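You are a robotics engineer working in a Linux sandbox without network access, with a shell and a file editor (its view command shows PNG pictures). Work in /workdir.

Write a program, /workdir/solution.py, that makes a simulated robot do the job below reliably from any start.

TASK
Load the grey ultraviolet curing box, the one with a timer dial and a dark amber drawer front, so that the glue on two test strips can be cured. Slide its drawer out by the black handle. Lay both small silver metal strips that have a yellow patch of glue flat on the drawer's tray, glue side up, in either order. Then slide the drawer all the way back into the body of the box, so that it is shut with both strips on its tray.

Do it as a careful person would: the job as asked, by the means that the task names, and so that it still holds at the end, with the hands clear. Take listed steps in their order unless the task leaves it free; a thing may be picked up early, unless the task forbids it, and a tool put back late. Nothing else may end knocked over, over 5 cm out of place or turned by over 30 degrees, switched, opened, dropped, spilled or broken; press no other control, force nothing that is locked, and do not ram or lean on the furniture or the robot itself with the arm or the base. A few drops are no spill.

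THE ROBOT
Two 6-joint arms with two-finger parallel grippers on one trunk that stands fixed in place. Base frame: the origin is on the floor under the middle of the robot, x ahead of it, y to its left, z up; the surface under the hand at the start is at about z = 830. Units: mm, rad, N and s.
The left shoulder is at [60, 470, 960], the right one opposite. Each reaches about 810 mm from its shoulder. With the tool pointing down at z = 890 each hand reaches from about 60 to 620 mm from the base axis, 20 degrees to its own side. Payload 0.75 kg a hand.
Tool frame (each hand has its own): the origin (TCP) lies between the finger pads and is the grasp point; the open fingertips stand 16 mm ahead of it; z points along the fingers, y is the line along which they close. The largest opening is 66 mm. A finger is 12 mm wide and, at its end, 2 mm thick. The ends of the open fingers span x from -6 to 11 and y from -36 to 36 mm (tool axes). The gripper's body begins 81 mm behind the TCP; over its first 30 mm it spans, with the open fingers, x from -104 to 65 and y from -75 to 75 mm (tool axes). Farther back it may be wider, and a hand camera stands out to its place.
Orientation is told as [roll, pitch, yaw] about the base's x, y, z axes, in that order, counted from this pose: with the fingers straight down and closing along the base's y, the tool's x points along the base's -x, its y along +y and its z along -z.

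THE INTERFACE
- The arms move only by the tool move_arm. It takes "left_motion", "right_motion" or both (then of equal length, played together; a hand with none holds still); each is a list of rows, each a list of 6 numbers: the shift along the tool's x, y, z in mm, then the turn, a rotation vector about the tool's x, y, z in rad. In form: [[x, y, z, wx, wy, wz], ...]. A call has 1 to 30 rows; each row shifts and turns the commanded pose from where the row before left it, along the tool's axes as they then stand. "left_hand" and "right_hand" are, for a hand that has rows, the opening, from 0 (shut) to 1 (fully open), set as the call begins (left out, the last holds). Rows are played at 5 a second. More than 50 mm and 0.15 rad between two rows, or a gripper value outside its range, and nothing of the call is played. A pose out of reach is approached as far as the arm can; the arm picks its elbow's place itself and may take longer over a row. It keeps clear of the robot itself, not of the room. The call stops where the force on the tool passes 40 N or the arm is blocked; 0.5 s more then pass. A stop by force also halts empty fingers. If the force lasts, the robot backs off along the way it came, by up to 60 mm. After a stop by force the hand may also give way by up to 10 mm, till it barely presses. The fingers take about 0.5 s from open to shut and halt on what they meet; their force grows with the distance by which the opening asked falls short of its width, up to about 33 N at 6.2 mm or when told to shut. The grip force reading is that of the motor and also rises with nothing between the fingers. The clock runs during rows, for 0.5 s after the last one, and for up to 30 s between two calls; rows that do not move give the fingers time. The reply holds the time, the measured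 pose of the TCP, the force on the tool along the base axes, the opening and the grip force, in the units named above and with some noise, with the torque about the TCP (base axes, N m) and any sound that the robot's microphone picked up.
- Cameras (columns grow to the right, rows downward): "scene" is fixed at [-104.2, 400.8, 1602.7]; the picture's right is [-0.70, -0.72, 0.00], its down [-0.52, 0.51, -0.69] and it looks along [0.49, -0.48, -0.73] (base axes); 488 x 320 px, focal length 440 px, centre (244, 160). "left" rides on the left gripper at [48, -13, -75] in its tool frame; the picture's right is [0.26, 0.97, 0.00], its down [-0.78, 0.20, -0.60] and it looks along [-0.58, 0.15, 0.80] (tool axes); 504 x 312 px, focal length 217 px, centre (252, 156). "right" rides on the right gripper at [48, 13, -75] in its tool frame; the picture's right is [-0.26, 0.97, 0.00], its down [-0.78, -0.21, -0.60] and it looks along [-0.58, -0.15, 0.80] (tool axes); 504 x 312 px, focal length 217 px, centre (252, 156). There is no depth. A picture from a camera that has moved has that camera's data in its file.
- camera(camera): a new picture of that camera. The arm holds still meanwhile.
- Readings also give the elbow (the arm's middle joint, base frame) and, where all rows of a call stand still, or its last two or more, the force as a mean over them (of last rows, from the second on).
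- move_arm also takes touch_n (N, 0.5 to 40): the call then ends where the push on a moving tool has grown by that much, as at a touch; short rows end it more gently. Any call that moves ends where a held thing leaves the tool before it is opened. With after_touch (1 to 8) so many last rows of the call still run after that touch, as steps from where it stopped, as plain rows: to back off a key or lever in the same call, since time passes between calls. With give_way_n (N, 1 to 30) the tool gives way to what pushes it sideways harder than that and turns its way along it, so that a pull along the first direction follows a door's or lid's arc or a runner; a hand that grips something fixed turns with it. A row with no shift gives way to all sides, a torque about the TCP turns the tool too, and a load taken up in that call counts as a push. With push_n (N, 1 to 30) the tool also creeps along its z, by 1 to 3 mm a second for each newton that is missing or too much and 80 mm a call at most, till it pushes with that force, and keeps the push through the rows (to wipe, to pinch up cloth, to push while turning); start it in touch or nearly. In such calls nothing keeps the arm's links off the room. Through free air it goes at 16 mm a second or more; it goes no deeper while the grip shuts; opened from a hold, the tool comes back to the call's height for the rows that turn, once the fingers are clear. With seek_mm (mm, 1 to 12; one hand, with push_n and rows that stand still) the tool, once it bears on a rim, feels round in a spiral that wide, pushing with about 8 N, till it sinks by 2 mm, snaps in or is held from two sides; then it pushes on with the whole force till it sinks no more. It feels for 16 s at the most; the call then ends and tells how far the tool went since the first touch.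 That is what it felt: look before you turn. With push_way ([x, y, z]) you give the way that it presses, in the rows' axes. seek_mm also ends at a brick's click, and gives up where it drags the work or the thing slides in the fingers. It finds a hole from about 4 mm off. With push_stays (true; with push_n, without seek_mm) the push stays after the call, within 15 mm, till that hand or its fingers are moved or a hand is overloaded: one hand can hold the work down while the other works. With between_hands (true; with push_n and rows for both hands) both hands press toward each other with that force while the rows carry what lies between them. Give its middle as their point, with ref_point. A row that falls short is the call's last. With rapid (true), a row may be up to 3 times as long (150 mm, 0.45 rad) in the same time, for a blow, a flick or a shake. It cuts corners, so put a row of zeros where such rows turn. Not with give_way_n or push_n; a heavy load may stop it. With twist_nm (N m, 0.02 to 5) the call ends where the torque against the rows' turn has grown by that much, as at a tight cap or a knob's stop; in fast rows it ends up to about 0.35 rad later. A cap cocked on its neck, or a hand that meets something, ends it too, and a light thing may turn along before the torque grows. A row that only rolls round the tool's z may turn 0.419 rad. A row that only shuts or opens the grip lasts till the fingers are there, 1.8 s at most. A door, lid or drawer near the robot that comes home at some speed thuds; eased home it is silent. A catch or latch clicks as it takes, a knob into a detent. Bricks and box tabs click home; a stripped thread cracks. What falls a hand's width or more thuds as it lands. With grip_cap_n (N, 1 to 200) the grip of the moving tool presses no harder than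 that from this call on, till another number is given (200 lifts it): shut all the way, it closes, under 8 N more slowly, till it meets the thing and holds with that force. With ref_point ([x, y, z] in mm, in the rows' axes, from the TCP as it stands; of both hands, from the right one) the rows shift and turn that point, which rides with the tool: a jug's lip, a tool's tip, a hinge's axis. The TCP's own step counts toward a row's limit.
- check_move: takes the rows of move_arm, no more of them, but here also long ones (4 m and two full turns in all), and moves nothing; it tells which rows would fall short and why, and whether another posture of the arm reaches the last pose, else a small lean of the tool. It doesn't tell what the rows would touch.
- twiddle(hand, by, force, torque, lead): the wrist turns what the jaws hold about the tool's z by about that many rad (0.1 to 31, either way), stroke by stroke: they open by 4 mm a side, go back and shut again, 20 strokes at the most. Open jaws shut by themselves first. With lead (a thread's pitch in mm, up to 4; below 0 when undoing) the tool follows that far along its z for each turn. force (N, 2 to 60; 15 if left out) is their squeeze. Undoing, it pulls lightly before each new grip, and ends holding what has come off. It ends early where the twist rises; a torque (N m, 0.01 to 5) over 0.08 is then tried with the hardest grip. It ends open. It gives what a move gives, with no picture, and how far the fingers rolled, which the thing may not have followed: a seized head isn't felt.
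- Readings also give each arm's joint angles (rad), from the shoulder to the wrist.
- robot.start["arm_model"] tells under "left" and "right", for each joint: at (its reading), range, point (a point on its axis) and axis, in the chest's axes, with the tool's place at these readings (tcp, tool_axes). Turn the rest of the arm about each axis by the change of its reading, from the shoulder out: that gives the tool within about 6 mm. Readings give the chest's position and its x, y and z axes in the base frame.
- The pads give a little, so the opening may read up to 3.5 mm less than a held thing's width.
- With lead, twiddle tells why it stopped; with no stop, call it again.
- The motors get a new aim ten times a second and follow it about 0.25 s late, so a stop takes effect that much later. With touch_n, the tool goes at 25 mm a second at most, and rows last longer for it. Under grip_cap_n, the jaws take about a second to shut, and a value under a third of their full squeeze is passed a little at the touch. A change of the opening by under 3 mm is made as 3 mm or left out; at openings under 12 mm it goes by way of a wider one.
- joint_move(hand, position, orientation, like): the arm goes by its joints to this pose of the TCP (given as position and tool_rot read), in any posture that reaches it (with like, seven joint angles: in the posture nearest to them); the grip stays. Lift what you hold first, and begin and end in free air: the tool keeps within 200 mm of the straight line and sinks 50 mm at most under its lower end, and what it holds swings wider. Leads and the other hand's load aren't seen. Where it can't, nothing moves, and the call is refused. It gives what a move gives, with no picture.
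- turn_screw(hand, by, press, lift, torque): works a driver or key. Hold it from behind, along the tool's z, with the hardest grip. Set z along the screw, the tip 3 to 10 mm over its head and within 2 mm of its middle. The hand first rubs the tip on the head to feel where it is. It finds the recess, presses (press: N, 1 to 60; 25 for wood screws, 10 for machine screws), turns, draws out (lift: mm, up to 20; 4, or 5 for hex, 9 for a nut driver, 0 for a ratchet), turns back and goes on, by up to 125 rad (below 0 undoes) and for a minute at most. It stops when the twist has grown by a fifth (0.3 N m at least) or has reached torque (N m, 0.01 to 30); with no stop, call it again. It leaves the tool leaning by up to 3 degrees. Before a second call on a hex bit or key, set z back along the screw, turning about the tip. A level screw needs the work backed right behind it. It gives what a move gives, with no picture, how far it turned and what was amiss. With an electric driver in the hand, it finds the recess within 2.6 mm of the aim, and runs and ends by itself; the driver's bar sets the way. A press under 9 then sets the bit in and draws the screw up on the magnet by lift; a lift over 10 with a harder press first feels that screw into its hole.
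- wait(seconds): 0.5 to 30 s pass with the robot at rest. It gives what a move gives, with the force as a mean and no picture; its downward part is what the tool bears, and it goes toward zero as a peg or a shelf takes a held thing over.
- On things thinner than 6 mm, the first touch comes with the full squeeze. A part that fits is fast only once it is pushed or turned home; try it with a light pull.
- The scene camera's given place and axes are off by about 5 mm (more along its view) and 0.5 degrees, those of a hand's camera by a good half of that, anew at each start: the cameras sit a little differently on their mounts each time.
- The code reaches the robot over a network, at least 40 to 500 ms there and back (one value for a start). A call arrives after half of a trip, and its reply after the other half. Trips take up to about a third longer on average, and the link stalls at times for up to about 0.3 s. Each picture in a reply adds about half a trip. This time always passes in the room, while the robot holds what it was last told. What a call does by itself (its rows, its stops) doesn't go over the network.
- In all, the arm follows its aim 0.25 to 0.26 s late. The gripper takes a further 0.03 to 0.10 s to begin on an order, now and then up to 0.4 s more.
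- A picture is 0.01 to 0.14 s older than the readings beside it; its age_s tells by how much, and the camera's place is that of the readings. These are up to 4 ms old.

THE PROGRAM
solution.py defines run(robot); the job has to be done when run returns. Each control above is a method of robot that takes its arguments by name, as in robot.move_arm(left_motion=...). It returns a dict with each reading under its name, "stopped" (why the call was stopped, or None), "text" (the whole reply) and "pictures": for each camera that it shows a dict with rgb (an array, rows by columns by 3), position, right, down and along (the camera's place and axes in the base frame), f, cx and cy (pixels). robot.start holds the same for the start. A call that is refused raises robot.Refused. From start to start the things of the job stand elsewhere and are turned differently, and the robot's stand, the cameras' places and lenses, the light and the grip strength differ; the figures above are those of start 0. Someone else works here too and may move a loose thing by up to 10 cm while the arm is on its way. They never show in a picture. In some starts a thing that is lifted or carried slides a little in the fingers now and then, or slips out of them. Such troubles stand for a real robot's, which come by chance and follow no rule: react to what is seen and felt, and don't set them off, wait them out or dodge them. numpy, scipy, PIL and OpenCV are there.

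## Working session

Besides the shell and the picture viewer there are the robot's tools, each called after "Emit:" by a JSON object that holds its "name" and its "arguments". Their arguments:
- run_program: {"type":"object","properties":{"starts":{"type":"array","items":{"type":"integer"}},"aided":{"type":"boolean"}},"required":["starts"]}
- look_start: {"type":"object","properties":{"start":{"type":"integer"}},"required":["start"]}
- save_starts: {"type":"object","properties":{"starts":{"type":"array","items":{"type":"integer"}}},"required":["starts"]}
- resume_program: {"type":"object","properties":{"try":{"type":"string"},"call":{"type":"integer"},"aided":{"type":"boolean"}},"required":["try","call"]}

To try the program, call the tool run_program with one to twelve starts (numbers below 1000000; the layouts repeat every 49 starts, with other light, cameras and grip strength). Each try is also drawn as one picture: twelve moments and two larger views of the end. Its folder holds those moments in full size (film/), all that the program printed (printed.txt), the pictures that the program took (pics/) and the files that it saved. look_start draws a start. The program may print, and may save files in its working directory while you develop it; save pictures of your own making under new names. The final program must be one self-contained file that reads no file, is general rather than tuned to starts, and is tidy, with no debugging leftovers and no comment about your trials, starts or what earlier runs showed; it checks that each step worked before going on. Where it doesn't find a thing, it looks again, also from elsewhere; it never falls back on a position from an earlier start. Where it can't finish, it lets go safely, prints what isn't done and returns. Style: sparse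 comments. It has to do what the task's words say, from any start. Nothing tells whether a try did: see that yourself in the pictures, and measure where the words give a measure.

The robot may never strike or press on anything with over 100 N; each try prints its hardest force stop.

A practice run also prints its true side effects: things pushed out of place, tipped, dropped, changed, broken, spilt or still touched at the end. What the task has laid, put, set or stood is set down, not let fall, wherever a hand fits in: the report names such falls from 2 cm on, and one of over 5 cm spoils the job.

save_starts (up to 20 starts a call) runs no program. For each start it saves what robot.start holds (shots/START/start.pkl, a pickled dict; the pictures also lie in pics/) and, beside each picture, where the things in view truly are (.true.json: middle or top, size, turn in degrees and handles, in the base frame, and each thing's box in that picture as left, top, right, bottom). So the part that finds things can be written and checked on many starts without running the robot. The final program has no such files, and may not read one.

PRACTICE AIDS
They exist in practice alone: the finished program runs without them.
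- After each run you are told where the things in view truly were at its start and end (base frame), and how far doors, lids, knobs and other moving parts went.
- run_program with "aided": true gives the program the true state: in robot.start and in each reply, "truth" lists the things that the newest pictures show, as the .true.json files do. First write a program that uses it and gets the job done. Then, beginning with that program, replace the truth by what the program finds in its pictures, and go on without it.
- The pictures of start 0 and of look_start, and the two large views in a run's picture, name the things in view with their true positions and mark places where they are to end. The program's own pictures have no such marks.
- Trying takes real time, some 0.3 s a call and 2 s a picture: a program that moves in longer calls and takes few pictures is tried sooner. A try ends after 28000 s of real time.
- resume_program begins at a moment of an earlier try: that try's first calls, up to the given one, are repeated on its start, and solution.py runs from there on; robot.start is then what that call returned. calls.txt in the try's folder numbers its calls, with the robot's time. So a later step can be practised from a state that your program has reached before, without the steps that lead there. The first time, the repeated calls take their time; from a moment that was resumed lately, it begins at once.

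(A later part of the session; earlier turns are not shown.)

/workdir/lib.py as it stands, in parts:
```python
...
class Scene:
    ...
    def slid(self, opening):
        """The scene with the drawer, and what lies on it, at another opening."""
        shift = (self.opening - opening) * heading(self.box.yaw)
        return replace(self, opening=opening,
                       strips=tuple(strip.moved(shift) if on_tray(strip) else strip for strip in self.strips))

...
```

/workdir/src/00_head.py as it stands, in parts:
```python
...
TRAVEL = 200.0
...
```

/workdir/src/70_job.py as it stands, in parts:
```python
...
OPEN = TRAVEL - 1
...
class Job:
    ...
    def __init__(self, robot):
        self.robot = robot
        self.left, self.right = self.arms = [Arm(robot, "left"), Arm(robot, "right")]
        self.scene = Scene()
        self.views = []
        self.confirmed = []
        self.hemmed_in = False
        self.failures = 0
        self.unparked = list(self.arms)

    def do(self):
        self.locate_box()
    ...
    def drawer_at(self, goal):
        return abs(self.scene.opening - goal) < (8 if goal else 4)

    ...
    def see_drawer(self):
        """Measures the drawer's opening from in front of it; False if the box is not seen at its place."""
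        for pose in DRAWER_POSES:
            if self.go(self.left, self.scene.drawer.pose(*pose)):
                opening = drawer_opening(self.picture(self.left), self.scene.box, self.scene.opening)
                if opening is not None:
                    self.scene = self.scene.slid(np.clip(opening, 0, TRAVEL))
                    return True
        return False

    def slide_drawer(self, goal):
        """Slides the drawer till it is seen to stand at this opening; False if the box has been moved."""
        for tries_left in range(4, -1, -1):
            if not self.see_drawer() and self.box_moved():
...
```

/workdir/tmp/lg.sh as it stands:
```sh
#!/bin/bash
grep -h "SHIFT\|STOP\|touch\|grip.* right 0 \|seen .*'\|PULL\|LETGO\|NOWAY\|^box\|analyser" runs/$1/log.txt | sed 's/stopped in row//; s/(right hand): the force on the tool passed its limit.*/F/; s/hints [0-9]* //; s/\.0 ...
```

```bash
cd /workdir && python - <<'E'
p='src/70_job.py'; s=open(p).read()
s=s.replace("""        self.failures = 0
        self.unparked = list(self.arms)
""","""        self.failures = 0
        self.shut_reading = None
        self.unparked = list(self.arms)
""",1)
s=s.replace("(8 if goal else 4)","(8 if goal else 3)")
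s=s.replace("""                if opening is not None:
                    self.scene = self.scene.slid(np.clip(opening, 0, TRAVEL))
                    return True
""","""                if opening is not None:
                    # Blur makes a shut drawer seem to stand out a little, so the first look sets the zero.
                    if self.shut_reading is None:
                        self.shut_reading = opening if opening < 8 else 2.0
                    opening -= self.shut_reading * (opening < OPEN / 2)
                    self.scene = self.scene.slid(np.clip(opening, 0, TRAVEL))
                    return True
""",1)
open(p,'w').write(s)
E
./build.sh exp/dev.py; cat src/60_plan.py
```

```text
TILTS = np.array([0, 12, 22, 30, 36, 42, 46, 50, 54, 56]) * DEG
HOVER = 50.0
PINCH_OPENING = 46.0
RELEASE_OPENING = 37.0
BARE_HALF, COVERED_HALF = -20.0, 20.0
SLIGHT_SKEWS = np.arange(-32, 33, 8) * DEG
STRONG_SKEWS = np.array([-46, -39, 39, 46]) * DEG
STRIP_OUTLINE = np.array([(x, y, 0.0) for x in np.linspace(-43, 43, 5) for y in (-12.5, 12.5)])


@dataclass
class Move:
    """A strip's way to a target, carried or, with no opening, dragged. At both poses the fingertips touch."""
    strip: Place
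    target: Place
    start: np.ndarray
    end: np.ndarray
    opening: float = 0.0
    way: list = None

    def find_way(self, arm, blocks, held):
        """Plans the carry, just clear of the surfaces so that a slip is no fall."""
        tcp, axes = tool_frame(self.start)
        room = Room(arm, blocks, 25, (held.to_base(STRIP_OUTLINE) - tcp) @ axes)
        first, last = (raised(pose, 12 if on_tray(place) else 17)
                       for pose, place in ((self.start, self.strip), (self.end, self.target)))
        corners = room.route(first, last)
        self.way = corners and [first, *corners]
        return self.way

    def suits(self, arm, strip):
        return self.strip.matches(strip) and arm.ease(arm.solve(self.start_for(strip))) > -1.5 * DEG

    def start_for(self, strip):
        """The start for a newer sighting of the strip."""
        turn = wrap(strip.yaw - self.strip.yaw) if self.opening == PINCH_OPENING else 0
        return np.r_[strip.to_base(self.strip.to_own(self.start[:3])), self.start[3:] + [turn, 0, 0]]


def on_tray(strip):
    return strip.z > (BENCH_Z + TRAY_Z) / 2


def pinch_poses(arm, places, half):
    """The poses that pinch strips by the edges of one half, by place, direction and tilt."""
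    x, y, z, yaw = np.array([astuple(place) for place in places]).T[..., None, None]
    reverse = np.array([[0], [1]])
    bearing = arm.bearing((x, y))
    azimuth = bearing + wrap(yaw + np.pi * reverse - bearing)
    along = half + np.where(reverse, -1 - 6 * np.sin(TILTS), 6 * np.sin(TILTS))
    return np.stack(np.broadcast_arrays(x + along * np.cos(yaw), y + along * np.sin(yaw),
                                        z + TIP_HALF * np.sin(TILTS), azimuth, TILTS, 0), -1)


def touch_scores(arm, blocks, poses, opening, turn_limit=np.pi):
    """How roomy it is to come down to each pose; minus infinity where that cannot be."""
    flat = poses.reshape(-1, 6)
    room = Room(arm, blocks, opening)
    turn = np.abs(flat[:, 3] - arm.bearing(flat.T))
    scores = np.where(turn < turn_limit, 20.0, -1)
    for stage in (raised(flat, 7), backed_off(flat, HOVER), raised(flat, 18)):
        left = scores >= 0
        beside, over = room.gaps(stage[left])
        scores[left] = np.where(over >= 0, np.minimum(scores[left], beside), -1)
    scores = np.where(scores >= 0, scores, -np.inf) - 4 * flat[:, 4] - 12 * np.maximum(turn - 80 * DEG, 0)
    return scores.reshape(poses.shape[:-1])


class Spots:
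    """Places for a strip, with the poses that pinch it there and their scores."""

    def __init__(self, arm, blocks, places, opening=PINCH_OPENING, turn_limit=155 * DEG, half=BARE_HALF):
        self.places, self.poses, self.opening = places, pinch_poses(arm, places, half), opening
        self.scores = touch_scores(arm, blocks, self.poses, opening, turn_limit)

    def best(self):
        return self.scores.max((1, 2))

    def keep(self, wanted, bonus):
        """Adds a bonus to each place and drops the unwanted and the unusable ones."""
        self.scores = self.scores + bonus[:, None, None]
        kept = wanted & np.isfinite(self.best())
        self.places = list(itertools.compress(self.places, kept))
        self.poses, self.scores = self.poses[kept], self.scores[kept]


def tray_room(drawer, strip):
    """How far a strip keeps inside the rim of the tray."""
    corners = drawer.to_own(strip.to_base(STRIP_CORNERS))
    return min(corners[:, 0].min() - 38, 235 - corners[:, 0].max(), 140 - np.abs(corners[:, 1]).max())


def apart(places, others):
    """The distances between the middle lines of strips."""
    a, b = (np.array([p.to_base([(x, 0, 0) for x in (-38, -13, 13, 38)])[:, :2].T for p in group], np.float32)
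            for group in (places, others))
    return np.sqrt(((a[:, None, :, :, None] - b[None, :, :, None]) ** 2).sum(2).min((2, 3)))


def tray_spots(arm, blocks, drawer, laid):
    """The better places on the tray; the first strip leaves room for the second."""
    places = [Place(*drawer.to_base([x, y, TRAY_Z]), drawer.yaw + yaw * DEG + back)
              for x in range(90, 186, 8) for y in (-88, -82, -76, -70, -62, -52, -40, -25)
              for yaw in range(10, 121, 10) for back in (0, np.pi)]
    spots = Spots(arm, blocks + [strip_block(strip) for strip in laid], places, RELEASE_OPENING, 80 * DEG)
    room = np.array([tray_room(drawer, place) for place in places])
    spots.keep(room > 10, np.interp(room, (10, 25, 32, 55), (0, 30, 37, 41)))
    if spots.places:
        gaps = apart(spots.places, laid or spots.places)
        pairs = np.interp(gaps, (36, 43, 50), (0, 14, 19), left=-np.inf)
        spots.keep(True, pairs.min(1) if laid else (pairs + spots.best()).max(1))
        spots.scores[spots.scores < spots.scores.max(initial=0) - 22] = -np.inf
    return spots


def lies_free(blocks, places, room=16):
    """Whether strips at these places would keep clear of all things."""
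    edges = np.array([place.to_base(STRIP_OUTLINE + [0, 0, 3]) for place in places])
    return np.all([block.distance(edges).min(1) > room for block in blocks if block is not BENCH], 0)


def grasps(arm, blocks, strip, half, skews):
    """The pinches of a strip, best first. Wider fingers may come askew: their closing turns it into line."""
    pinches = []
    for skew in skews:
        along = half - np.sign(half) * 8 * abs(skew)
        pinches.append(Spots(arm, blocks + [glue_block(strip)], [strip.turned(skew, (along, 0, 0))],
                             PINCH_OPENING + 24 * abs(skew), half=along))
    return sorted((pinch for pinch in pinches if np.isfinite(pinch.best()[0])),
                  key=lambda pinch: 0.6 * pinch.opening - pinch.best()[0])


def carries(arm, blocks, strip, spots, grasp=None):
    """Ways to carry a strip to the spots that have a free path, best first."""
    grasp = grasp or Spots(arm, blocks, [strip])
    ways = np.array([strip.distance(place) for place in spots.places])
    turns = np.abs(grasp.poses - spots.poses)[..., 3]
    total = grasp.scores + spots.scores - 0.02 * ways[:, None, None] - 2 * turns
    for _ in range(8):
        if not np.isfinite(total).any():
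            return
        spot, reverse, tilt = np.unravel_index(total.argmax(), total.shape)
        move = Move(strip, spots.places[spot], grasp.poses[0, reverse, tilt], spots.poses[spot, reverse, tilt],
                    grasp.opening)
        if move.find_way(arm, blocks, grasp.places[0]):
            yield move
        total[spot] = -np.inf
        total[:, reverse, tilt] -= 6


def restage(arm, blocks, open_blocks, box, strip, tray, half, skews):
    """A carry into the open, if possible to where the strip can go straight on to the tray; or None."""
    pinches = grasps(arm, blocks, strip, half, skews)
    if not pinches:
        return None
    places = [Place(*box.to_base([x, -y, BENCH_Z]), box.yaw + yaw * DEG)
              for x in range(-130, -9, 30) for y in range(210, 331, 30) for yaw in range(0, 360, 15)]
    spots = Spots(arm, open_blocks, places, half=half)
    again = Spots(arm, open_blocks, places).scores
    onward = (again + tray.scores.max(0, initial=-np.inf)).max((1, 2))
    spots.keep(lies_free(open_blocks, places), np.maximum(1.5 * onward, again[..., 0].max(1) - 60))
    halfway = None
    for move in (move for grasp in pinches for move in carries(arm, blocks, strip, spots, grasp)):
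        if next(carries(arm, open_blocks, move.target, tray), None):
            return move
        if not halfway and box.to_own(strip.origin)[0] > 20:
            halfway = move
    return halfway


def hook(arm, blocks, box, strip):
    """A drag with shut fingertips hooked over an edge of the bare half, or None."""
    options = []
    for side in (-1, 1):
        outward = strip.yaw + side * np.pi / 2
        contacts = [(x, y * side, 0) for x, y in ((-22, 22), (-14, 22), (-32, 22), (-32, 19))]
        steps = [-length * heading(outward + angle * DEG) for length in (30, 50, 75, 100)
                 for angle in (-30, -15, 0, 15, 30)]
        options += drags(arm, blocks, box, strip, contacts, outward + np.arange(-55, 56, 5) * DEG, steps)
    return max(options, key=lambda option: option[0], default=(0, None))[1]


def press(arm, blocks, box, strip):
    """A drag with shut fingertips pressed on top of the bare half, or None."""
    contacts = [(x, y, STRIP_THICKNESS) for x, y in ((-22, 0), (-12, 0), (-32, -4), (-32, 4))]
    steps = [length * heading(angle * DEG) for length in (40, 70, 100) for angle in range(0, 360, 15)]
    options = drags(arm, blocks, box, strip, contacts, np.arange(0, 360, 5) * DEG, steps)
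    return max(options, key=lambda option: option[0], default=(0, None))[1]


def drags(arm, blocks, box, strip, contacts, azimuths, steps):
    """The best few of these steps, with their scores, that make a strip easier to pinch and can be made."""
    targets = [strip.moved(step) for step in steps]
    own = box.to_own([place.origin for place in (strip, *targets)])
    remote = np.hypot(own[:, 0] + 80, own[:, 1] + 270)
    pinches = np.max([Spots(arm, blocks, [target.turned(skew, (BARE_HALF, 0, 0)) for target in targets]).best()
                      - 16 * abs(skew) for skew in SLIGHT_SKEWS[::2]], 0)
    worth = np.where(np.isfinite(pinches), 45 + pinches, 0) + 0.1 * (remote[0] - remote[1:])

    bearing = arm.bearing(strip.origin)
    starts = np.array([np.r_[strip.to_base([x, y, z + TIP_HALF * np.sin(tilt)]), bearing + turn, tilt, 0]
                       for x, y, z in contacts for tilt in TILTS[3:] for turn in wrap(azimuths - bearing)])
    scores = touch_scores(arm, blocks + [glue_block(strip)], starts, 0, 100 * DEG)
    scores -= 0.3 * np.linalg.norm(strip.to_own(starts[:, :3]) - contacts[0], axis=1)
    kept = np.argsort(-scores)[:min(60, np.isfinite(scores).sum())]
    starts, scores = starts[kept], scores[kept]
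    options = []
    for i in np.argsort(-worth) if len(starts) else ():
        way = np.outer(np.linspace(0.2, 1, 9), steps[i])
        if (len(options) < 6 and worth[i] > 1 and own[i + 1, 0] > -150
                and lies_free(blocks, [strip.moved(shift) for shift in way], 6).all()):
            along = touch_scores(arm, blocks, starts[:, None] + np.c_[way, np.zeros((9, 3))], 0).min(1)
            k = np.argmax(scores + along)
            if np.isfinite(along[k]):
                move = Move(strip, targets[i], starts[k], shifted(starts[k], steps[i]))
                options.append((worth[i] + scores[k] + along[k], move))
    return options
```

Emit:
{"name": "run_program", "arguments": {"starts": [110,111,112,113,114,115,116,117], "aided": true}}

```text
start 110: the program ran to its end; ended at 236 s after 118 calls; force stops 1, the hardest at 40 N; side effects: none; picture: runs/026_start110/film.png
truly, at the start (base frame, mm): ultraviolet curing box drawer middle [637.0, 150.0, 867.0], slid to 0.0 (shut 0.0, open 200.0); glued coupon middle [494.0, -81.0, 834.0], turned -45.0 degrees; glued coupon middle [482.0, -182.0, 835.0], turned 123.0 degrees; ultraviolet curing box start button middle [547.0, 200.0, 978.0], slid to -0.0 (shut 0.0, open 3.0); ultraviolet curing box timer dial middle [540.0, 50.0, 1002.0], turned to 0.0 degrees (shut 0.0, open 160.0); ultraviolet curing box power button middle [547.0, 265.0, 978.0], slid to -0.0 (shut 0.0, open 3.0); moisture analyser power button middle [515.0, -300.0, 903.0], slid to -0.0 (shut 0.0, open 3.0); moisture analyser lid middle [648.0, -350.0, 964.0], turned to -0.0 degrees (shut 0.0, open 85.0); ultraviolet curing box middle [700.0, 150.0, 945.0], turned -90.0 degrees; moisture analyser middle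 [650.0, -350.0, 905.0], turned -90.0 degrees
truly, at the end (base frame, mm): ultraviolet curing box drawer middle [637.0, 150.0, 867.0], slid to 0.0 (shut 0.0, open 200.0); moisture analyser power button middle [515.0, -300.0, 903.0], slid to -0.0 (shut 0.0, open 3.0); moisture analyser start button middle [515.0, -400.0, 903.0], slid to -0.0 (shut 0.0, open 3.0); sheet mould middle [527.0, 510.0, 841.0], turned -90.0 degrees; ultraviolet curing box power button middle [548.0, 265.0, 978.0], slid to -0.0 (shut 0.0, open 3.0); mould top plate middle [596.0, 510.0, 853.0], turned -90.0 degrees; moisture analyser lid middle [648.0, -350.0, 964.0], turned to -0.0 degrees (shut 0.0, open 85.0); ultraviolet curing box start button middle [548.0, 200.0, 978.0], slid to -0.0 (shut 0.0, open 3.0); compression button middle [498.0, -570.0, 836.0], turned -95.0 degrees; ultraviolet curing box timer dial middle [540.0, 50.0, 1002.0], turned to 0.0 degrees (shut 0.0, open 160.0)
truly, parts that move: ultraviolet curing box drawer slides from 0 (shut) to 200 (open) mm: 0 at the start, 0 to 200 on the way, 0 at the end; ultraviolet curing box start button slides from 0 (shut) to 3 (open) mm: -0 at the start, -0 to -0 on the way, -0 at the end; ultraviolet curing box timer dial turns from 0 (shut) to 160 (open) degrees: 0 at the start, 0 to 0 on the way, 0 at the end; ultraviolet curing box power button slides from 0 (shut) to 3 (open) mm: -0 at the start, -0 to -0 on the way, -0 at the end; moisture analyser power button slides from 0 (shut) to 3 (open) mm: -0 at the start, -0 to -0 on the way, -0 at the end; moisture analyser lid turns from 0 (shut) to 85 (open) degrees: -0 at the start, -0 to -0 on the way, -0 at the end; sixth compounding bench drawer slides from 0 (shut) to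 360 (open) mm: 0 at the start, 0 to 0 on the way, 0 at the end; moisture analyser start button slides from 0 (shut) to 3 (open) mm: -0 at the start, -0 to -0 on the way, -0 at the end
Done: the drawer is shut with both strips on its tray.
i k24 (2) O (199) T T i (198) S (2) | on ['(102 -77 862 95)', '(175 -78 862 -132)'] calls 118 pics 20 cpu 9 F

start 111: the program ran to its end; ended at 230 s after 120 calls; force stops 0; side effects: none; picture: runs/026_start111/film.png
truly, at the start (base frame, mm): ultraviolet curing box drawer middle [537.0, 150.0, 867.0], slid to 0.0 (shut 0.0, open 200.0); glued coupon middle [285.0, -70.0, 834.0], turned -114.0 degrees; glued coupon middle [597.0, -89.0, 835.0], turned 68.0 degrees; ultraviolet curing box start button middle [447.0, 200.0, 978.0], slid to -0.0 (shut 0.0, open 3.0); ultraviolet curing box power button middle [447.0, 265.0, 978.0], slid to -0.0 (shut 0.0, open 3.0); ultraviolet curing box timer dial middle [440.0, 50.0, 1002.0], turned to 0.0 degrees (shut 0.0, open 160.0); ultraviolet curing box middle [600.0, 150.0, 945.0], turned -90.0 degrees; moisture analyser lid middle [548.0, -350.0, 964.0], turned to -0.0 degrees (shut 0.0, open 85.0); mould top plate middle [496.0, 510.0, 853.0], turned -90.0 degrees; sheet mould middle [427.0, 510.0, 841.0], turned -90.0 degrees
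truly, at the end (base frame, mm): ultraviolet curing box drawer middle [537.0, 150.0, 867.0], slid to 0.0 (shut 0.0, open 200.0); moisture analyser power button middle [415.0, -300.0, 903.0], slid to -0.0 (shut 0.0, open 3.0); moisture analyser start button middle [415.0, -400.0, 903.0], slid to -0.0 (shut 0.0, open 3.0); moisture analyser lid middle [548.0, -350.0, 964.0], turned to -0.0 degrees (shut 0.0, open 85.0); mould top plate middle [496.0, 510.0, 853.0], turned -90.0 degrees; sheet mould middle [427.0, 510.0, 841.0], turned -90.0 degrees; ultraviolet curing box start button middle [447.0, 200.0, 978.0], slid to -0.0 (shut 0.0, open 3.0); mould top plate middle [496.0, 710.0, 853.0], turned -90.0 degrees; sheet mould middle [427.0, 710.0, 841.0], turned -90.0 degrees; moisture analyser middle [550.0, -350.0, 905.0], turned -90.0 degrees; compression button middle [398.0, -570.0, 836.0], turned -95.0 degrees; ultraviolet curing box timer dial middle [440.0, 50.0, 1002.0], turned to 0.0 degrees (shut 0.0, open 160.0); hot press pump lever middle [463.0, 895.0, 1073.0], turned to -0.0 degrees (shut 0.0, open 28.0)
truly, parts that move: ultraviolet curing box drawer slides from 0 (shut) to 200 (open) mm: 0 at the start, 0 to 200 on the way, 0 at the end; ultraviolet curing box start button slides from 0 (shut) to 3 (open) mm: -0 at the start, -0 to -0 on the way, -0 at the end; ultraviolet curing box power button slides from 0 (shut) to 3 (open) mm: -0 at the start, -0 to -0 on the way, -0 at the end; ultraviolet curing box timer dial turns from 0 (shut) to 160 (open) degrees: 0 at the start, 0 to 0 on the way, 0 at the end; moisture analyser lid turns from 0 (shut) to 85 (open) degrees: -0 at the start, -0 to -0 on the way, -0 at the end; hot press pump lever turns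 from 0 (shut) to 28 (open) degrees: -0 at the start, -0 to -0 on the way, -0 at the end; moisture analyser power button slides from 0 (shut) to 3 (open) mm: -0 at the start, -0 to -0 on the way, -0 at the end; moisture analyser start button slides from 0 (shut) to 3 (open) mm: -0 at the start, -0 to -0 on the way, -0 at the end
Done: the drawer is shut with both strips on its tray.
i i (0) O (199) i T T LETGO T i (200) S (0) | on ['(120 -50 862 -118)', '(167 -59 862 57)'] calls 120 pics 23 cpu 11 slip

start 112: the program ran to its end; ended at 328 s after 183 calls; force stops 0; side effects: none; picture: runs/026_start112/film.png
truly, at the start (base frame, mm): ultraviolet curing box drawer middle [637.0, 150.0, 867.0], slid to 0.0 (shut 0.0, open 200.0); glued coupon middle [341.0, 49.0, 834.0], turned -56.0 degrees; glued coupon middle [441.0, -40.0, 835.0], turned -176.0 degrees; ultraviolet curing box timer dial middle [540.0, 50.0, 1002.0], turned to 0.0 degrees (shut 0.0, open 160.0); ultraviolet curing box start button middle [547.0, 200.0, 978.0], slid to -0.0 (shut 0.0, open 3.0); ultraviolet curing box power button middle [547.0, 265.0, 978.0], slid to -0.0 (shut 0.0, open 3.0); moisture analyser power button middle [515.0, -300.0, 903.0], slid to -0.0 (shut 0.0, open 3.0); ultraviolet curing box middle [700.0, 150.0, 945.0], turned -90.0 degrees
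truly, at the end (base frame, mm): ultraviolet curing box drawer middle [637.0, 150.0, 867.0], slid to 0.0 (shut 0.0, open 200.0); moisture analyser power button middle [515.0, -300.0, 903.0], slid to -0.0 (shut 0.0, open 3.0); moisture analyser start button middle [515.0, -400.0, 903.0], slid to -0.0 (shut 0.0, open 3.0); sheet mould middle [527.0, 510.0, 841.0], turned -90.0 degrees; mould top plate middle [596.0, 510.0, 853.0], turned -90.0 degrees; compression button middle [470.0, -492.0, 836.0], turned -90.0 degrees; moisture analyser lid middle [648.0, -350.0, 964.0], turned to -0.0 degrees (shut 0.0, open 85.0); ultraviolet curing box start button middle [547.0, 200.0, 978.0], slid to -0.0 (shut 0.0, open 3.0); sheet mould middle [527.0, 710.0, 841.0], turned -90.0 degrees; mould top plate middle [596.0, 710.0, 853.0], turned -90.0 degrees
truly, parts that move: ultraviolet curing box drawer slides from 0 (shut) to 200 (open) mm: 0 at the start, 0 to 200 on the way, 0 at the end; ultraviolet curing box timer dial turns from 0 (shut) to 160 (open) degrees: 0 at the start, 0 to 0 on the way, 0 at the end; ultraviolet curing box start button slides from 0 (shut) to 3 (open) mm: -0 at the start, -0 to -0 on the way, -0 at the end; ultraviolet curing box power button slides from 0 (shut) to 3 (open) mm: -0 at the start, -0 to -0 on the way, -0 at the end; moisture analyser power button slides from 0 (shut) to 3 (open) mm: -0 at the start, -0 to -0 on the way, -0 at the end; moisture analyser lid turns from 0 (shut) to 85 (open) degrees: -0 at the start, -0 to -0 on the way, -0 at the end; sixth compounding bench drawer slides from 0 (shut) to 360 (open) mm: 0 at the start, 0 to 0 on the way, 0 at the end; moisture analyser start button slides from 0 (shut) to 3 (open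) mm: -0 at the start, -0 to -0 on the way, -0 at the end
Done: the drawer is shut with both strips on its tray.
i k24 LETGO i i r (1) O (199) T T LETGO i k24 T i (199) S (-0) | on ['(174 -66 862 -129)', '(126 -15 862 -90)'] calls 183 pics 30 cpu 21 slip slip

start 113: the program ran to its end; ended at 249 s after 134 calls; force stops 0; side effects: none; picture: runs/026_start113/film.png
truly, at the start (base frame, mm): ultraviolet curing box drawer middle [637.0, 200.0, 867.0], slid to 0.0 (shut 0.0, open 200.0); glued coupon middle [362.0, -54.0, 834.0], turned 122.0 degrees; glued coupon middle [485.0, -110.0, 835.0], turned 75.0 degrees; ultraviolet curing box start button middle [547.0, 250.0, 978.0], slid to -0.0 (shut 0.0, open 3.0); ultraviolet curing box timer dial middle [540.0, 100.0, 1002.0], turned to 0.0 degrees (shut 0.0, open 160.0); ultraviolet curing box power button middle [547.0, 315.0, 978.0], slid to -0.0 (shut 0.0, open 3.0); moisture analyser power button middle [515.0, -250.0, 903.0], slid to -0.0 (shut 0.0, open 3.0); ultraviolet curing box middle [700.0, 200.0, 945.0], turned -90.0 degrees; sixth compounding bench drawer middle [482.0, 145.0, 659.0], slid to 0.0 (shut 0.0, open 360.0); moisture analyser lid middle [648.0, -300.0, 964.0], turned to -0.0 degrees (shut 0.0, open 85.0); sheet mould middle [527.0, 560.0, 841.0], turned -90.0 degrees
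truly, at the end (base frame, mm): ultraviolet curing box drawer middle [637.0, 200.0, 867.0], slid to 0.0 (shut 0.0, open 200.0); moisture analyser start button middle [515.0, -350.0, 903.0], slid to -0.0 (shut 0.0, open 3.0); moisture analyser power button middle [515.0, -250.0, 903.0], slid to -0.0 (shut 0.0, open 3.0); ultraviolet curing box power button middle [548.0, 315.0, 978.0], slid to -0.0 (shut 0.0, open 3.0); sheet mould middle [527.0, 560.0, 841.0], turned -90.0 degrees; ultraviolet curing box start button middle [548.0, 250.0, 978.0], slid to -0.0 (shut 0.0, open 3.0); mould top plate middle [596.0, 560.0, 853.0], turned -90.0 degrees; moisture analyser lid middle [648.0, -300.0, 964.0], turned to -0.0 degrees (shut 0.0, open 85.0); compression button middle [400.0, -584.0, 836.0], turned -95.0 degrees; compression button middle [470.0, -584.0, 836.0], turned -90.0 degrees; beaker middle [420.0, -660.0, 879.0], turned -90.0 degrees
truly, parts that move: ultraviolet curing box drawer slides from 0 (shut) to 200 (open) mm: 0 at the start, 0 to 200 on the way, 0 at the end; ultraviolet curing box start button slides from 0 (shut) to 3 (open) mm: -0 at the start, -0 to -0 on the way, -0 at the end; ultraviolet curing box timer dial turns from 0 (shut) to 160 (open) degrees: 0 at the start, 0 to 0 on the way, 0 at the end; ultraviolet curing box power button slides from 0 (shut) to 3 (open) mm: -0 at the start, -0 to -0 on the way, -0 at the end; moisture analyser power button slides from 0 (shut) to 3 (open) mm: -0 at the start, -0 to -0 on the way, -0 at the end; sixth compounding bench drawer slides from 0 (shut) to 360 (open) mm: 0 at the start, 0 to 0 on the way, 0 at the end; moisture analyser lid turns from 0 (shut) to 85 (open) degrees: -0 at the start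, -0 to -0 on the way, -0 at the end; moisture analyser start button slides from 0 (shut) to 3 (open) mm: -0 at the start, -0 to -0 on the way, -0 at the end
Done: the drawer is shut with both strips on its tray.
i (0) O (199) i T r i T i i (199) S (0) | on ['(169 -68 862 -110)', '(111 -30 862 98)'] calls 134 pics 26 cpu 9

start 114: the program ran to its end; ended at 270 s after 127 calls; force stops 0; side effects: none; picture: runs/026_start114/film.png
truly, at the start (base frame, mm): ultraviolet curing box drawer middle [637.0, 150.0, 867.0], slid to 0.0 (shut 0.0, open 200.0); glued coupon middle [334.0, -65.0, 834.0], turned 176.0 degrees; glued coupon middle [533.0, -153.0, 835.0], turned -162.0 degrees; ultraviolet curing box timer dial middle [540.0, 50.0, 1002.0], turned to 0.0 degrees (shut 0.0, open 160.0); sheet mould middle [527.0, 710.0, 841.0], turned -90.0 degrees; mould top plate middle [596.0, 710.0, 853.0], turned -90.0 degrees; moisture analyser start button middle [515.0, -400.0, 903.0], slid to -0.0 (shut 0.0, open 3.0); sheet mould middle [527.0, 510.0, 841.0], turned -90.0 degrees; moisture analyser lid middle [648.0, -350.0, 964.0], turned to -0.0 degrees (shut 0.0, open 85.0); mould top plate middle [596.0, 510.0, 853.0], turned -90.0 degrees
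truly, at the end (base frame, mm): ultraviolet curing box drawer middle [637.0, 150.0, 867.0], slid to 0.0 (shut 0.0, open 200.0); moisture analyser power button middle [515.0, -300.0, 903.0], slid to -0.0 (shut 0.0, open 3.0); moisture analyser start button middle [515.0, -400.0, 903.0], slid to -0.0 (shut 0.0, open 3.0); sheet mould middle [527.0, 510.0, 841.0], turned -90.0 degrees; mould top plate middle [596.0, 510.0, 853.0], turned -90.0 degrees; compression button middle [355.0, -570.0, 836.0], turned -95.0 degrees; moisture analyser lid middle [648.0, -350.0, 964.0], turned to -0.0 degrees (shut 0.0, open 85.0); ultraviolet curing box start button middle [547.0, 200.0, 978.0], slid to -0.0 (shut 0.0, open 3.0)
truly, parts that move: ultraviolet curing box drawer slides from 0 (shut) to 200 (open) mm: 0 at the start, 0 to 200 on the way, 0 at the end; ultraviolet curing box timer dial turns from 0 (shut) to 160 (open) degrees: 0 at the start, 0 to 0 on the way, 0 at the end; moisture analyser start button slides from 0 (shut) to 3 (open) mm: -0 at the start, -0 to -0 on the way, -0 at the end; moisture analyser lid turns from 0 (shut) to 85 (open) degrees: -0 at the start, -0 to -0 on the way, -0 at the end; moisture analyser power button slides from 0 (shut) to 3 (open) mm: -0 at the start, -0 to -0 on the way, -0 at the end; ultraviolet curing box start button slides from 0 (shut) to 3 (open) mm: -0 at the start, -0 to -0 on the way, -0 at the end; ultraviolet curing box power button slides from 0 (shut) to 3 (open) mm: -0 at the start, -0 to -0 on the way, -0 at the end; sixth compounding bench drawer slides from 0 (shut) to 360 (open) mm: 0 at the start, 0 to 0 on the way, 0 at the end
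Done: the drawer is shut with both strips on its tray.
i (1) O (199) T i r T i (199) S (1) | on ['(97 -68 862 101)', '(168 -55 862 61)'] calls 127 pics 21 cpu 10

start 115: the program ran to its end; ended at 273 s after 123 calls; force stops 4, the hardest at 40 N; side effects: none; picture: runs/026_start115/film.png
truly, at the start (base frame, mm): ultraviolet curing box drawer middle [687.0, 150.0, 867.0], slid to 0.0 (shut 0.0, open 200.0); glued coupon middle [400.0, -157.0, 834.0], turned -84.0 degrees; glued coupon middle [506.0, -8.0, 835.0], turned 30.0 degrees; ultraviolet curing box timer dial middle [590.0, 50.0, 1002.0], turned to 0.0 degrees (shut 0.0, open 160.0); ultraviolet curing box start button middle [597.0, 200.0, 978.0], slid to -0.0 (shut 0.0, open 3.0); ultraviolet curing box power button middle [597.0, 265.0, 978.0], slid to -0.0 (shut 0.0, open 3.0)
truly, at the end (base frame, mm): ultraviolet curing box drawer middle [687.0, 150.0, 867.0], slid to 0.0 (shut 0.0, open 200.0); moisture analyser power button middle [565.0, -300.0, 903.0], slid to -0.0 (shut 0.0, open 3.0); moisture analyser start button middle [565.0, -400.0, 903.0], slid to -0.0 (shut 0.0, open 3.0); sheet mould middle [577.0, 510.0, 841.0], turned -90.0 degrees; mould top plate middle [646.0, 510.0, 853.0], turned -90.0 degrees; compression button middle [477.0, -570.0, 836.0], turned -95.0 degrees; ultraviolet curing box start button middle [597.0, 200.0, 978.0], slid to -0.0 (shut 0.0, open 3.0); moisture analyser lid middle [698.0, -350.0, 964.0], turned to -0.0 degrees (shut 0.0, open 85.0)
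truly, parts that move: ultraviolet curing box drawer slides from 0 (shut) to 200 (open) mm: 0 at the start, 0 to 200 on the way, 0 at the end; ultraviolet curing box timer dial turns from 0 (shut) to 160 (open) degrees: 0 at the start, 0 to 0 on the way, 0 at the end; ultraviolet curing box start button slides from 0 (shut) to 3 (open) mm: -0 at the start, -0 to -0 on the way, -0 at the end; ultraviolet curing box power button slides from 0 (shut) to 3 (open) mm: -0 at the start, -0 to -0 on the way, -0 at the end; moisture analyser lid turns from 0 (shut) to 85 (open) degrees: -0 at the start, -0 to -0 on the way, -0 at the end; moisture analyser power button slides from 0 (shut) to 3 (open) mm: -0 at the start, -0 to -0 on the way, -0 at the end; moisture analyser start button slides from 0 (shut) to 3 (open) mm: -0 at the start, -0 to -0 on the way, -0 at the end; sixth compounding bench drawer slides from 0 (shut) to 360 (open) mm: 0 at the start, 0 to 0 on the way, 0 at the end
Done: the drawer is shut with both strips on its tray.
i i r (1) O (198) T T (199) S (1) | on ['(171 -61 862 -119)', '(99 -58 862 101)'] calls 123 pics 22 cpu 9 F F F F

start 116: the program ran to its end; ended at 306 s after 161 calls; force stops 0; side effects: none; picture: runs/026_start116/film.png
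truly, at the start (base frame, mm): ultraviolet curing box drawer middle [587.0, 150.0, 867.0], slid to 0.0 (shut 0.0, open 200.0); glued coupon middle [311.0, -136.0, 834.0], turned -40.0 degrees; glued coupon middle [426.0, -207.0, 835.0], turned 9.0 degrees; ultraviolet curing box timer dial middle [490.0, 50.0, 1002.0], turned to 0.0 degrees (shut 0.0, open 160.0); hot press pump lever middle [513.0, 895.0, 1073.0], turned to -0.0 degrees (shut 0.0, open 28.0); sheet mould middle [477.0, 710.0, 841.0], turned -90.0 degrees; mould top plate middle [546.0, 710.0, 853.0], turned -90.0 degrees; moisture analyser power button middle [465.0, -300.0, 903.0], slid to -0.0 (shut 0.0, open 3.0); sheet mould middle [477.0, 510.0, 841.0], turned -90.0 degrees; mould top plate middle [546.0, 510.0, 853.0], turned -90.0 degrees; moisture analyser lid middle [598.0, -350.0, 964.0], turned to -0.0 degrees (shut 0.0, open 85.0); ultraviolet curing box middle [650.0, 150.0, 945.0], turned -90.0 degrees
truly, at the end (base frame, mm): ultraviolet curing box drawer middle [587.0, 150.0, 867.0], slid to 0.0 (shut 0.0, open 200.0); moisture analyser power button middle [465.0, -300.0, 903.0], slid to -0.0 (shut 0.0, open 3.0); moisture analyser start button middle [465.0, -400.0, 903.0], slid to -0.0 (shut 0.0, open 3.0); sheet mould middle [477.0, 510.0, 841.0], turned -90.0 degrees; mould top plate middle [546.0, 510.0, 853.0], turned -90.0 degrees; moisture analyser lid middle [598.0, -350.0, 964.0], turned to -0.0 degrees (shut 0.0, open 85.0); ultraviolet curing box start button middle [497.0, 200.0, 978.0], slid to -0.0 (shut 0.0, open 3.0); compression button middle [387.0, -570.0, 836.0], turned -95.0 degrees; sheet mould middle [477.0, 710.0, 841.0], turned -90.0 degrees; mould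 top plate middle [546.0, 710.0, 853.0], turned -90.0 degrees; moisture analyser middle [600.0, -350.0, 905.0], turned -90.0 degrees; ultraviolet curing box timer dial middle [490.0, 50.0, 1002.0], turned to 0.0 degrees (shut 0.0, open 160.0); hot press pump lever middle [513.0, 895.0, 1073.0], turned to -0.0 degrees (shut 0.0, open 28.0)
truly, parts that move: ultraviolet curing box drawer slides from 0 (shut) to 200 (open) mm: 0 at the start, 0 to 200 on the way, 0 at the end; ultraviolet curing box timer dial turns from 0 (shut) to 160 (open) degrees: 0 at the start, 0 to 0 on the way, 0 at the end; hot press pump lever turns from 0 (shut) to 28 (open) degrees: -0 at the start, -0 to -0 on the way, -0 at the end; moisture analyser power button slides from 0 (shut) to 3 (open) mm: -0 at the start, -0 to -0 on the way, -0 at the end; moisture analyser lid turns from 0 (shut) to 85 (open) degrees: -0 at the start, -0 to -0 on the way, -0 at the end; ultraviolet curing box start button slides from 0 (shut) to 3 (open) mm: -0 at the start, -0 to -0 on the way, -0 at the end; ultraviolet curing box power button slides from 0 (shut) to 3 (open) mm: -0 at the start, -0 to -0 on the way, -0 at the end; sixth compounding bench drawer slides from 0 (shut) to 360 (open) mm: 0 at the start, 0 to 0 on the way, 0 at the end
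Done: the drawer is shut with both strips on its tray.
r (1) O (199) i T LETGO i T T i i i i (199) S (0) | on ['(106 -68 862 -89)', '(174 -61 862 58)'] calls 161 pics 34 cpu 14 slip

start 117: the program ran to its end; ended at 200 s after 95 calls; force stops 0; side effects: none; picture: runs/026_start117/film.png
truly, at the start (base frame, mm): ultraviolet curing box drawer middle [637.0, 150.0, 867.0], slid to 0.0 (shut 0.0, open 200.0); glued coupon middle [374.0, -46.0, 834.0], turned 27.0 degrees; glued coupon middle [462.0, -130.0, 835.0], turned -63.0 degrees; ultraviolet curing box start button middle [547.0, 200.0, 978.0], slid to -0.0 (shut 0.0, open 3.0); ultraviolet curing box timer dial middle [540.0, 50.0, 1002.0], turned to 0.0 degrees (shut 0.0, open 160.0); ultraviolet curing box power button middle [547.0, 265.0, 978.0], slid to -0.0 (shut 0.0, open 3.0); moisture analyser power button middle [515.0, -300.0, 903.0], slid to -0.0 (shut 0.0, open 3.0); ultraviolet curing box middle [700.0, 150.0, 945.0], turned -90.0 degrees; sixth compounding bench drawer middle [482.0, 95.0, 659.0], slid to 0.0 (shut 0.0, open 360.0)
truly, at the end (base frame, mm): ultraviolet curing box drawer middle [636.0, 150.0, 867.0], slid to 0.7 (shut 0.0, open 200.0); moisture analyser power button middle [515.0, -300.0, 903.0], slid to -0.0 (shut 0.0, open 3.0); moisture analyser start button middle [515.0, -400.0, 903.0], slid to -0.0 (shut 0.0, open 3.0); sheet mould middle [527.0, 510.0, 841.0], turned -90.0 degrees; compression button middle [400.0, -525.0, 836.0], turned -95.0 degrees; mould top plate middle [596.0, 510.0, 853.0], turned -90.0 degrees; moisture analyser lid middle [648.0, -350.0, 964.0], turned to -0.0 degrees (shut 0.0, open 85.0); ultraviolet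 curing box start button middle [547.0, 200.0, 978.0], slid to -0.0 (shut 0.0, open 3.0); ultraviolet curing box timer dial middle [540.0, 50.0, 1002.0], turned to 0.0 degrees (shut 0.0, open 160.0)
truly, parts that move: ultraviolet curing box drawer slides from 0 (shut) to 200 (open) mm: 0 at the start, 0 to 200 on the way, 0.7 at the end; ultraviolet curing box start button slides from 0 (shut) to 3 (open) mm: -0 at the start, -0 to -0 on the way, -0 at the end; ultraviolet curing box timer dial turns from 0 (shut) to 160 (open) degrees: 0 at the start, 0 to 0 on the way, 0 at the end; ultraviolet curing box power button slides from 0 (shut) to 3 (open) mm: -0 at the start, -0 to -0 on the way, -0 at the end; moisture analyser power button slides from 0 (shut) to 3 (open) mm: -0 at the start, -0 to -0 on the way, -0 at the end; sixth compounding bench drawer slides from 0 (shut) to 360 (open) mm: 0 at the start, 0 to 0 on the way, 0 at the end; moisture analyser lid turns from 0 (shut) to 85 (open) degrees: -0 at the start, -0 to -0 on the way, -0 at the end; moisture analyser start button slides from 0 (shut) to 3 (open) mm: -0 at the start, -0 to -0 on the way, -0 at the end
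Done: the drawer is shut with both strips on its tray.
i i (2) O (200) T T (200) S (3) | on ['(108 -47 862 89)', '(171 -55 862 57)'] calls 95 pics 18 cpu 6
```

```bash
cd /workdir && for s in 111 112 116; do echo == $s; tmp/lg.sh 026_start$s 80 | grep -v "^analyser\|^box" | cut -c1-140; done
```

```text
== 111
  seen 18 ['(587 -89 830 67)'] [([285, -70, 834], -114), ([597, -89, 835], 68)]
  seen 22 ['(273 -68 830 -113)'] [([285, -70, 834], -114), ([597, -89, 835], 68)]
PULL 31 199 200
SHIFT 37 open46 (587 -89 830 67) -> (311 123 862 99) [581 -105 832 67 22 0] [314 105 864 99 22 0] 3
  seen 41 ['(549 -67 830 64)'] [([285, -70, 834], -114), ([553, -62, 835], 64)]
SHIFT 43 open46 (273 -68 830 -113) -> (327 96 862 -121) [282 -46 832 67 22 0] [338 116 864 59 22 0] 3
  seen 44 ['(278 -69 830 -114)'] [([285, -70, 834], -114), ([553, -62, 835], 64)]
  touch 50 aim 1 [0.4 0.1 4. ] [2.2, 3.1, 14.4]
  grip 51 right 0 23.9
  touch 59 aim 3 [1.  1.9 5.3] [5.2, 14.1, 3.6]
  seen 63 ['(327 98 862 -119)'] [([333, 95, 866], -119), ([553, -62, 835], 64)]
SHIFT 65 open46 (549 -67 830 64) -> (374 85 862 59) [542 -82 833 64 36 0] [366 71 865 59 36 0] 3
  seen 66 ['(545 -62 830 63)'] [([333, 95, 866], -119), ([553, -62, 835], 64)]
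  touch 72 aim 1 [0.4 0.5 7.2] [-6.7, -5.3, 10.4]
  grip 73 right 0 23.9
  STOP 75  6 (right hand): the held thing left the tool; the commanded pose is now the
 LETGO 75
  seen 79 ['(511 -64 830 61)'] [([333, 95, 866], -119), ([518, -65, 835], 63)]
SHIFT 80 open46 (511 -64 830 61) -> (374 85 862 59) [503 -79 833 61 36 0] [366 71 865 59 36 0] 4
  seen 81 ['(511 -65 830 62)'] [([333, 95, 866], -119), ([518, -65, 835], 63)]
  touch 88 aim -1 [ 0.8 -0.9  6.1] [1.2, -1.5, 14.1]
  grip 89 right 0 23.9
  touch 100 aim -1 [-0.   0.6  1.8] [-0.6, -1.9, 8.5]
  seen 104 ['(376 90 862 58)'] [([333, 95, 866], -119), ([380, 87, 867], 59)]
  seen 107 ['(325 98 862 -118)', '(372 88 862 57)'] [([333, 95, 866], -119), ([380, 87, 867], 59)]
PULL 116 0 0
== 112
  seen 8 ['(434 -35 830 -177)'] 
  seen 12 ['(335 55 830 -55)'] 
SHIFT 15 open46 (434 -35 830 -177) -> (435 -85 830 -165) [458 -33 832 3 30 0] [459 -79 832 15 30 0] 2
  seen 19 ['(472 57 830 162)'] [([341, 49, 834], -56), ([478, 46, 835], 163)]
  seen 21 ['(327 63 830 -56)'] [([341, 49, 834], -56), ([478, 46, 835], 163)]
SHIFT 26 open56 (472 57 830 162) -> (465 -85 830 -165) [494 53 834 6 54 0] [490 -78 834 15 54 0] 2
  seen 27 ['(469 51 830 162)'] [([341, 49, 834], -56), ([478, 46, 835], 163)]
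  touch 33 aim 1 [-1.   1.1  1.5] [-0.4, 0.1, 5.6]
  grip 34 right 0 23.9
  STOP 36  11 (right hand): the held thing left the tool; the commanded pose is now th
 LETGO 36
  seen 43 ['(468 -40 830 -171)'] [([341, 49, 834], -56), ([473, -48, 835], -171)]
SHIFT 44 open46 (327 63 830 -56) -> (375 -55 830 -90) [313 84 833 124 42 0] [375 -30 833 90 42 0] 2
  seen 48 ['(334 55 830 -55)'] [([341, 49, 834], -56), ([473, -48, 835], -171)]
  touch 55 aim 1 [ 2.1 -0.   3.4] [-0.8, -3.2, 8.6]
  grip 56 right 0 23.8
  touch 64 aim 1 [-0.4  1.7  3.4] [0.3, -1.3, 8.1]
  seen 68 ['(374 -50 830 -90)', '(470 -43 830 -171)'] [([376, -59, 834], -91), ([473, -48, 835], -171)]
PULL 78 199 200
SHIFT 83 open46 (374 -50 830 -90) -> (429 130 862 -90) [374 -25 834 90 50 0] [429 156 866 90 50 0] 3
  seen 84 ['(374 -52 830 -90)', '(470 -44 830 -171)'] [([376, -59, 834], -91), ([473, -48, 835], -171)]
  touch 90 aim 1 [ 3.7 -1.   3.3] [0, 0, 8.5]
  grip 91 right 0 23.9
  touch 99 aim 3 [ 3.1 -0.4  4.1] [-9.5, -10.6, 1.4]
  seen 103 ['(431 133 862 -93)'] [([435, 123, 866], -92), ([473, -48, 835], -171)]
SHIFT 105 open46 (470 -44 830 -171) -> (477 79 862 -140) [495 -40 833 9 42 0] [496 95 865 40 42 0] 4
  seen 106 ['(469 -45 830 -171)'] [([435, 123, 866], -92), ([473, -48, 835], -171)]
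  touch 112 aim 1 [-1.2  2.2  2.6] [0.7, 1.7, 7.9]
  grip 113 right 0 23.9
  STOP 114  6 (right hand): the held thing left the tool; the commanded pose is now the
 LETGO 114
  seen 121 ['(466 -40 830 -171)'] [([435, 123, 866], -92), ([473, -48, 835], -171)]
SHIFT 122 open56 (466 -40 830 -171) -> (465 -85 830 -165) [487 -35 833 33 36 0] [489 -79 833 15 36 0] 2
  seen 123 ['(471 -43 830 -172)'] [([435, 123, 866], -92), ([473, -48, 835], -171)]
  touch 130 aim -1 [1.1 0.6 3.1] [-0.1, -0.9, 10.3]
  grip 131 right 0 23.9
  touch 139 aim 1 [0.6 1.3 2.9] [-0.4, -0.8, 7.3]
  seen 143 ['(472 -82 830 -162)'] [([435, 123, 866], -92), ([475, -86, 835], -162)]
SHIFT 144 open46 (472 -82 830 -162) -> (477 85 862 -130) [496 -74 833 18 46 0] [493 104 865 50 46 0] 4
  seen 145 ['(473 -83 830 -162)'] [([435, 123, 866], -92), ([475, -86, 835], -162)]
  touch 152 aim 1 [0.3 0.5 2.7] [1.2, 3, 6.9]
  grip 153 right 0 23.9
  touch 163 aim 1 [ 2.7 -0.8  2.3] [3.5, 4.2, 7.3]
  seen 167 ['(484 89 862 -127)'] [([435, 123, 866], -92), ([483, 80, 867], -128)]
  seen 170 ['(481 89 862 -129)', '(433 140 862 -90)'] [([435, 123, 866], -92), ([483, 80, 867], -128)]
PULL 179 0 0
== 116
  seen 14 ['(425 -207 830 9)'] [([311, -136, 834], -40), ([426, -207, 835], 9)]
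  seen 16 ['(424 -203 830 8)', '(308 -130 830 -40)'] [([311, -136, 834], -40), ([426, -207, 835], 9)]
SHIFT 17 open46 (424 -203 830 8) -> (419 -179 830 -15) [408 -205 833 8 42 0] [403 -175 833 -15 42 0] 2
  seen 18 ['(430 -207 830 8)'] [([311, -136, 834], -40), ([426, -207, 835], 9)]
  touch 25 aim -1 [-1.7  3.   2.7] [-4.4, -0.6, 12.6]
  grip 26 right 0 24
  touch 35 aim -1 [-0.2  2.1  2.6] [-0.8, -1.2, 8.8]
  seen 39 ['(418 -176 830 -14)'] [([311, -136, 834], -40), ([417, -176, 835], -13)]
PULL 50 199 197.6
SHIFT 56 open46 (308 -130 830 -40) -> (399 126 862 -120) [289 -115 833 140 36 0] [411 147 865 60 36 0] 3
  seen 60 ['(309 -132 830 -40)'] [([311, -136, 834], -40), ([417, -176, 835], -13)]
  touch 67 aim 1 [ 1.8 -0.3  3.4] [8.1, 1.7, 14]
  grip 68 right 0 23.8
  STOP 70  7 (right hand): the held thing left the tool; the commanded pose is now the
 LETGO 70
  seen 77 ['(329 -107 830 -54)'] [([331, -110, 834], -55), ([417, -176, 835], -13)]
SHIFT 78 open46 (418 -176 830 -14) -> (431 89 862 60) [402 -172 833 -14 36 0] [422 75 865 60 36 0] 3
  seen 79 ['(417 -176 830 -13)'] [([331, -110, 834], -55), ([417, -176, 835], -13)]
  touch 86 aim -1 [-1.1 -0.2  2. ] [-1.7, 1.9, 11.8]
  grip 87 right 0 24
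  touch 95 aim 3 [ 2.4 -2.7  2.7] [1.7, 2.1, 7]
  seen 99 ['(437 92 862 59)'] [([331, -110, 834], -55), ([434, 86, 867], 60)]
SHIFT 100 open46 (329 -107 830 -54) -> (366 81 862 -90) [315 -88 832 126 22 0] [367 105 864 90 22 0] 3
  seen 101 ['(330 -104 830 -54)'] [([331, -110, 834], -55), ([434, 86, 867], 60)]
  touch 107 aim 1 [-0.5  0.9  2.9] [2.2, 0.9, 9.8]
  grip 108 right 0 24
  touch 117 aim 1 [-2.   2.7  5.1] [14.6, 23.4, -0.9]
  seen 121 ['(437 91 862 60)'] [([367, 78, 866], -91), ([434, 86, 867], 60)]
  seen 128 ['(433 92 862 58)'] [([367, 78, 866], -91), ([434, 86, 867], 60)]
  seen 132 ['(433 92 862 58)'] [([367, 78, 866], -91), ([434, 86, 867], 60)]
  seen 144 ['(364 82 862 -88)'] [([367, 78, 866], -91), ([434, 86, 867], 60)]
  seen 146 ['(433 89 862 59)'] [([367, 78, 866], -91), ([434, 86, 867], 60)]
  seen 148 ['(367 83 862 -89)', '(434 90 862 58)'] [([367, 78, 866], -91), ([434, 86, 867], 60)]
PULL 157 0 0
```

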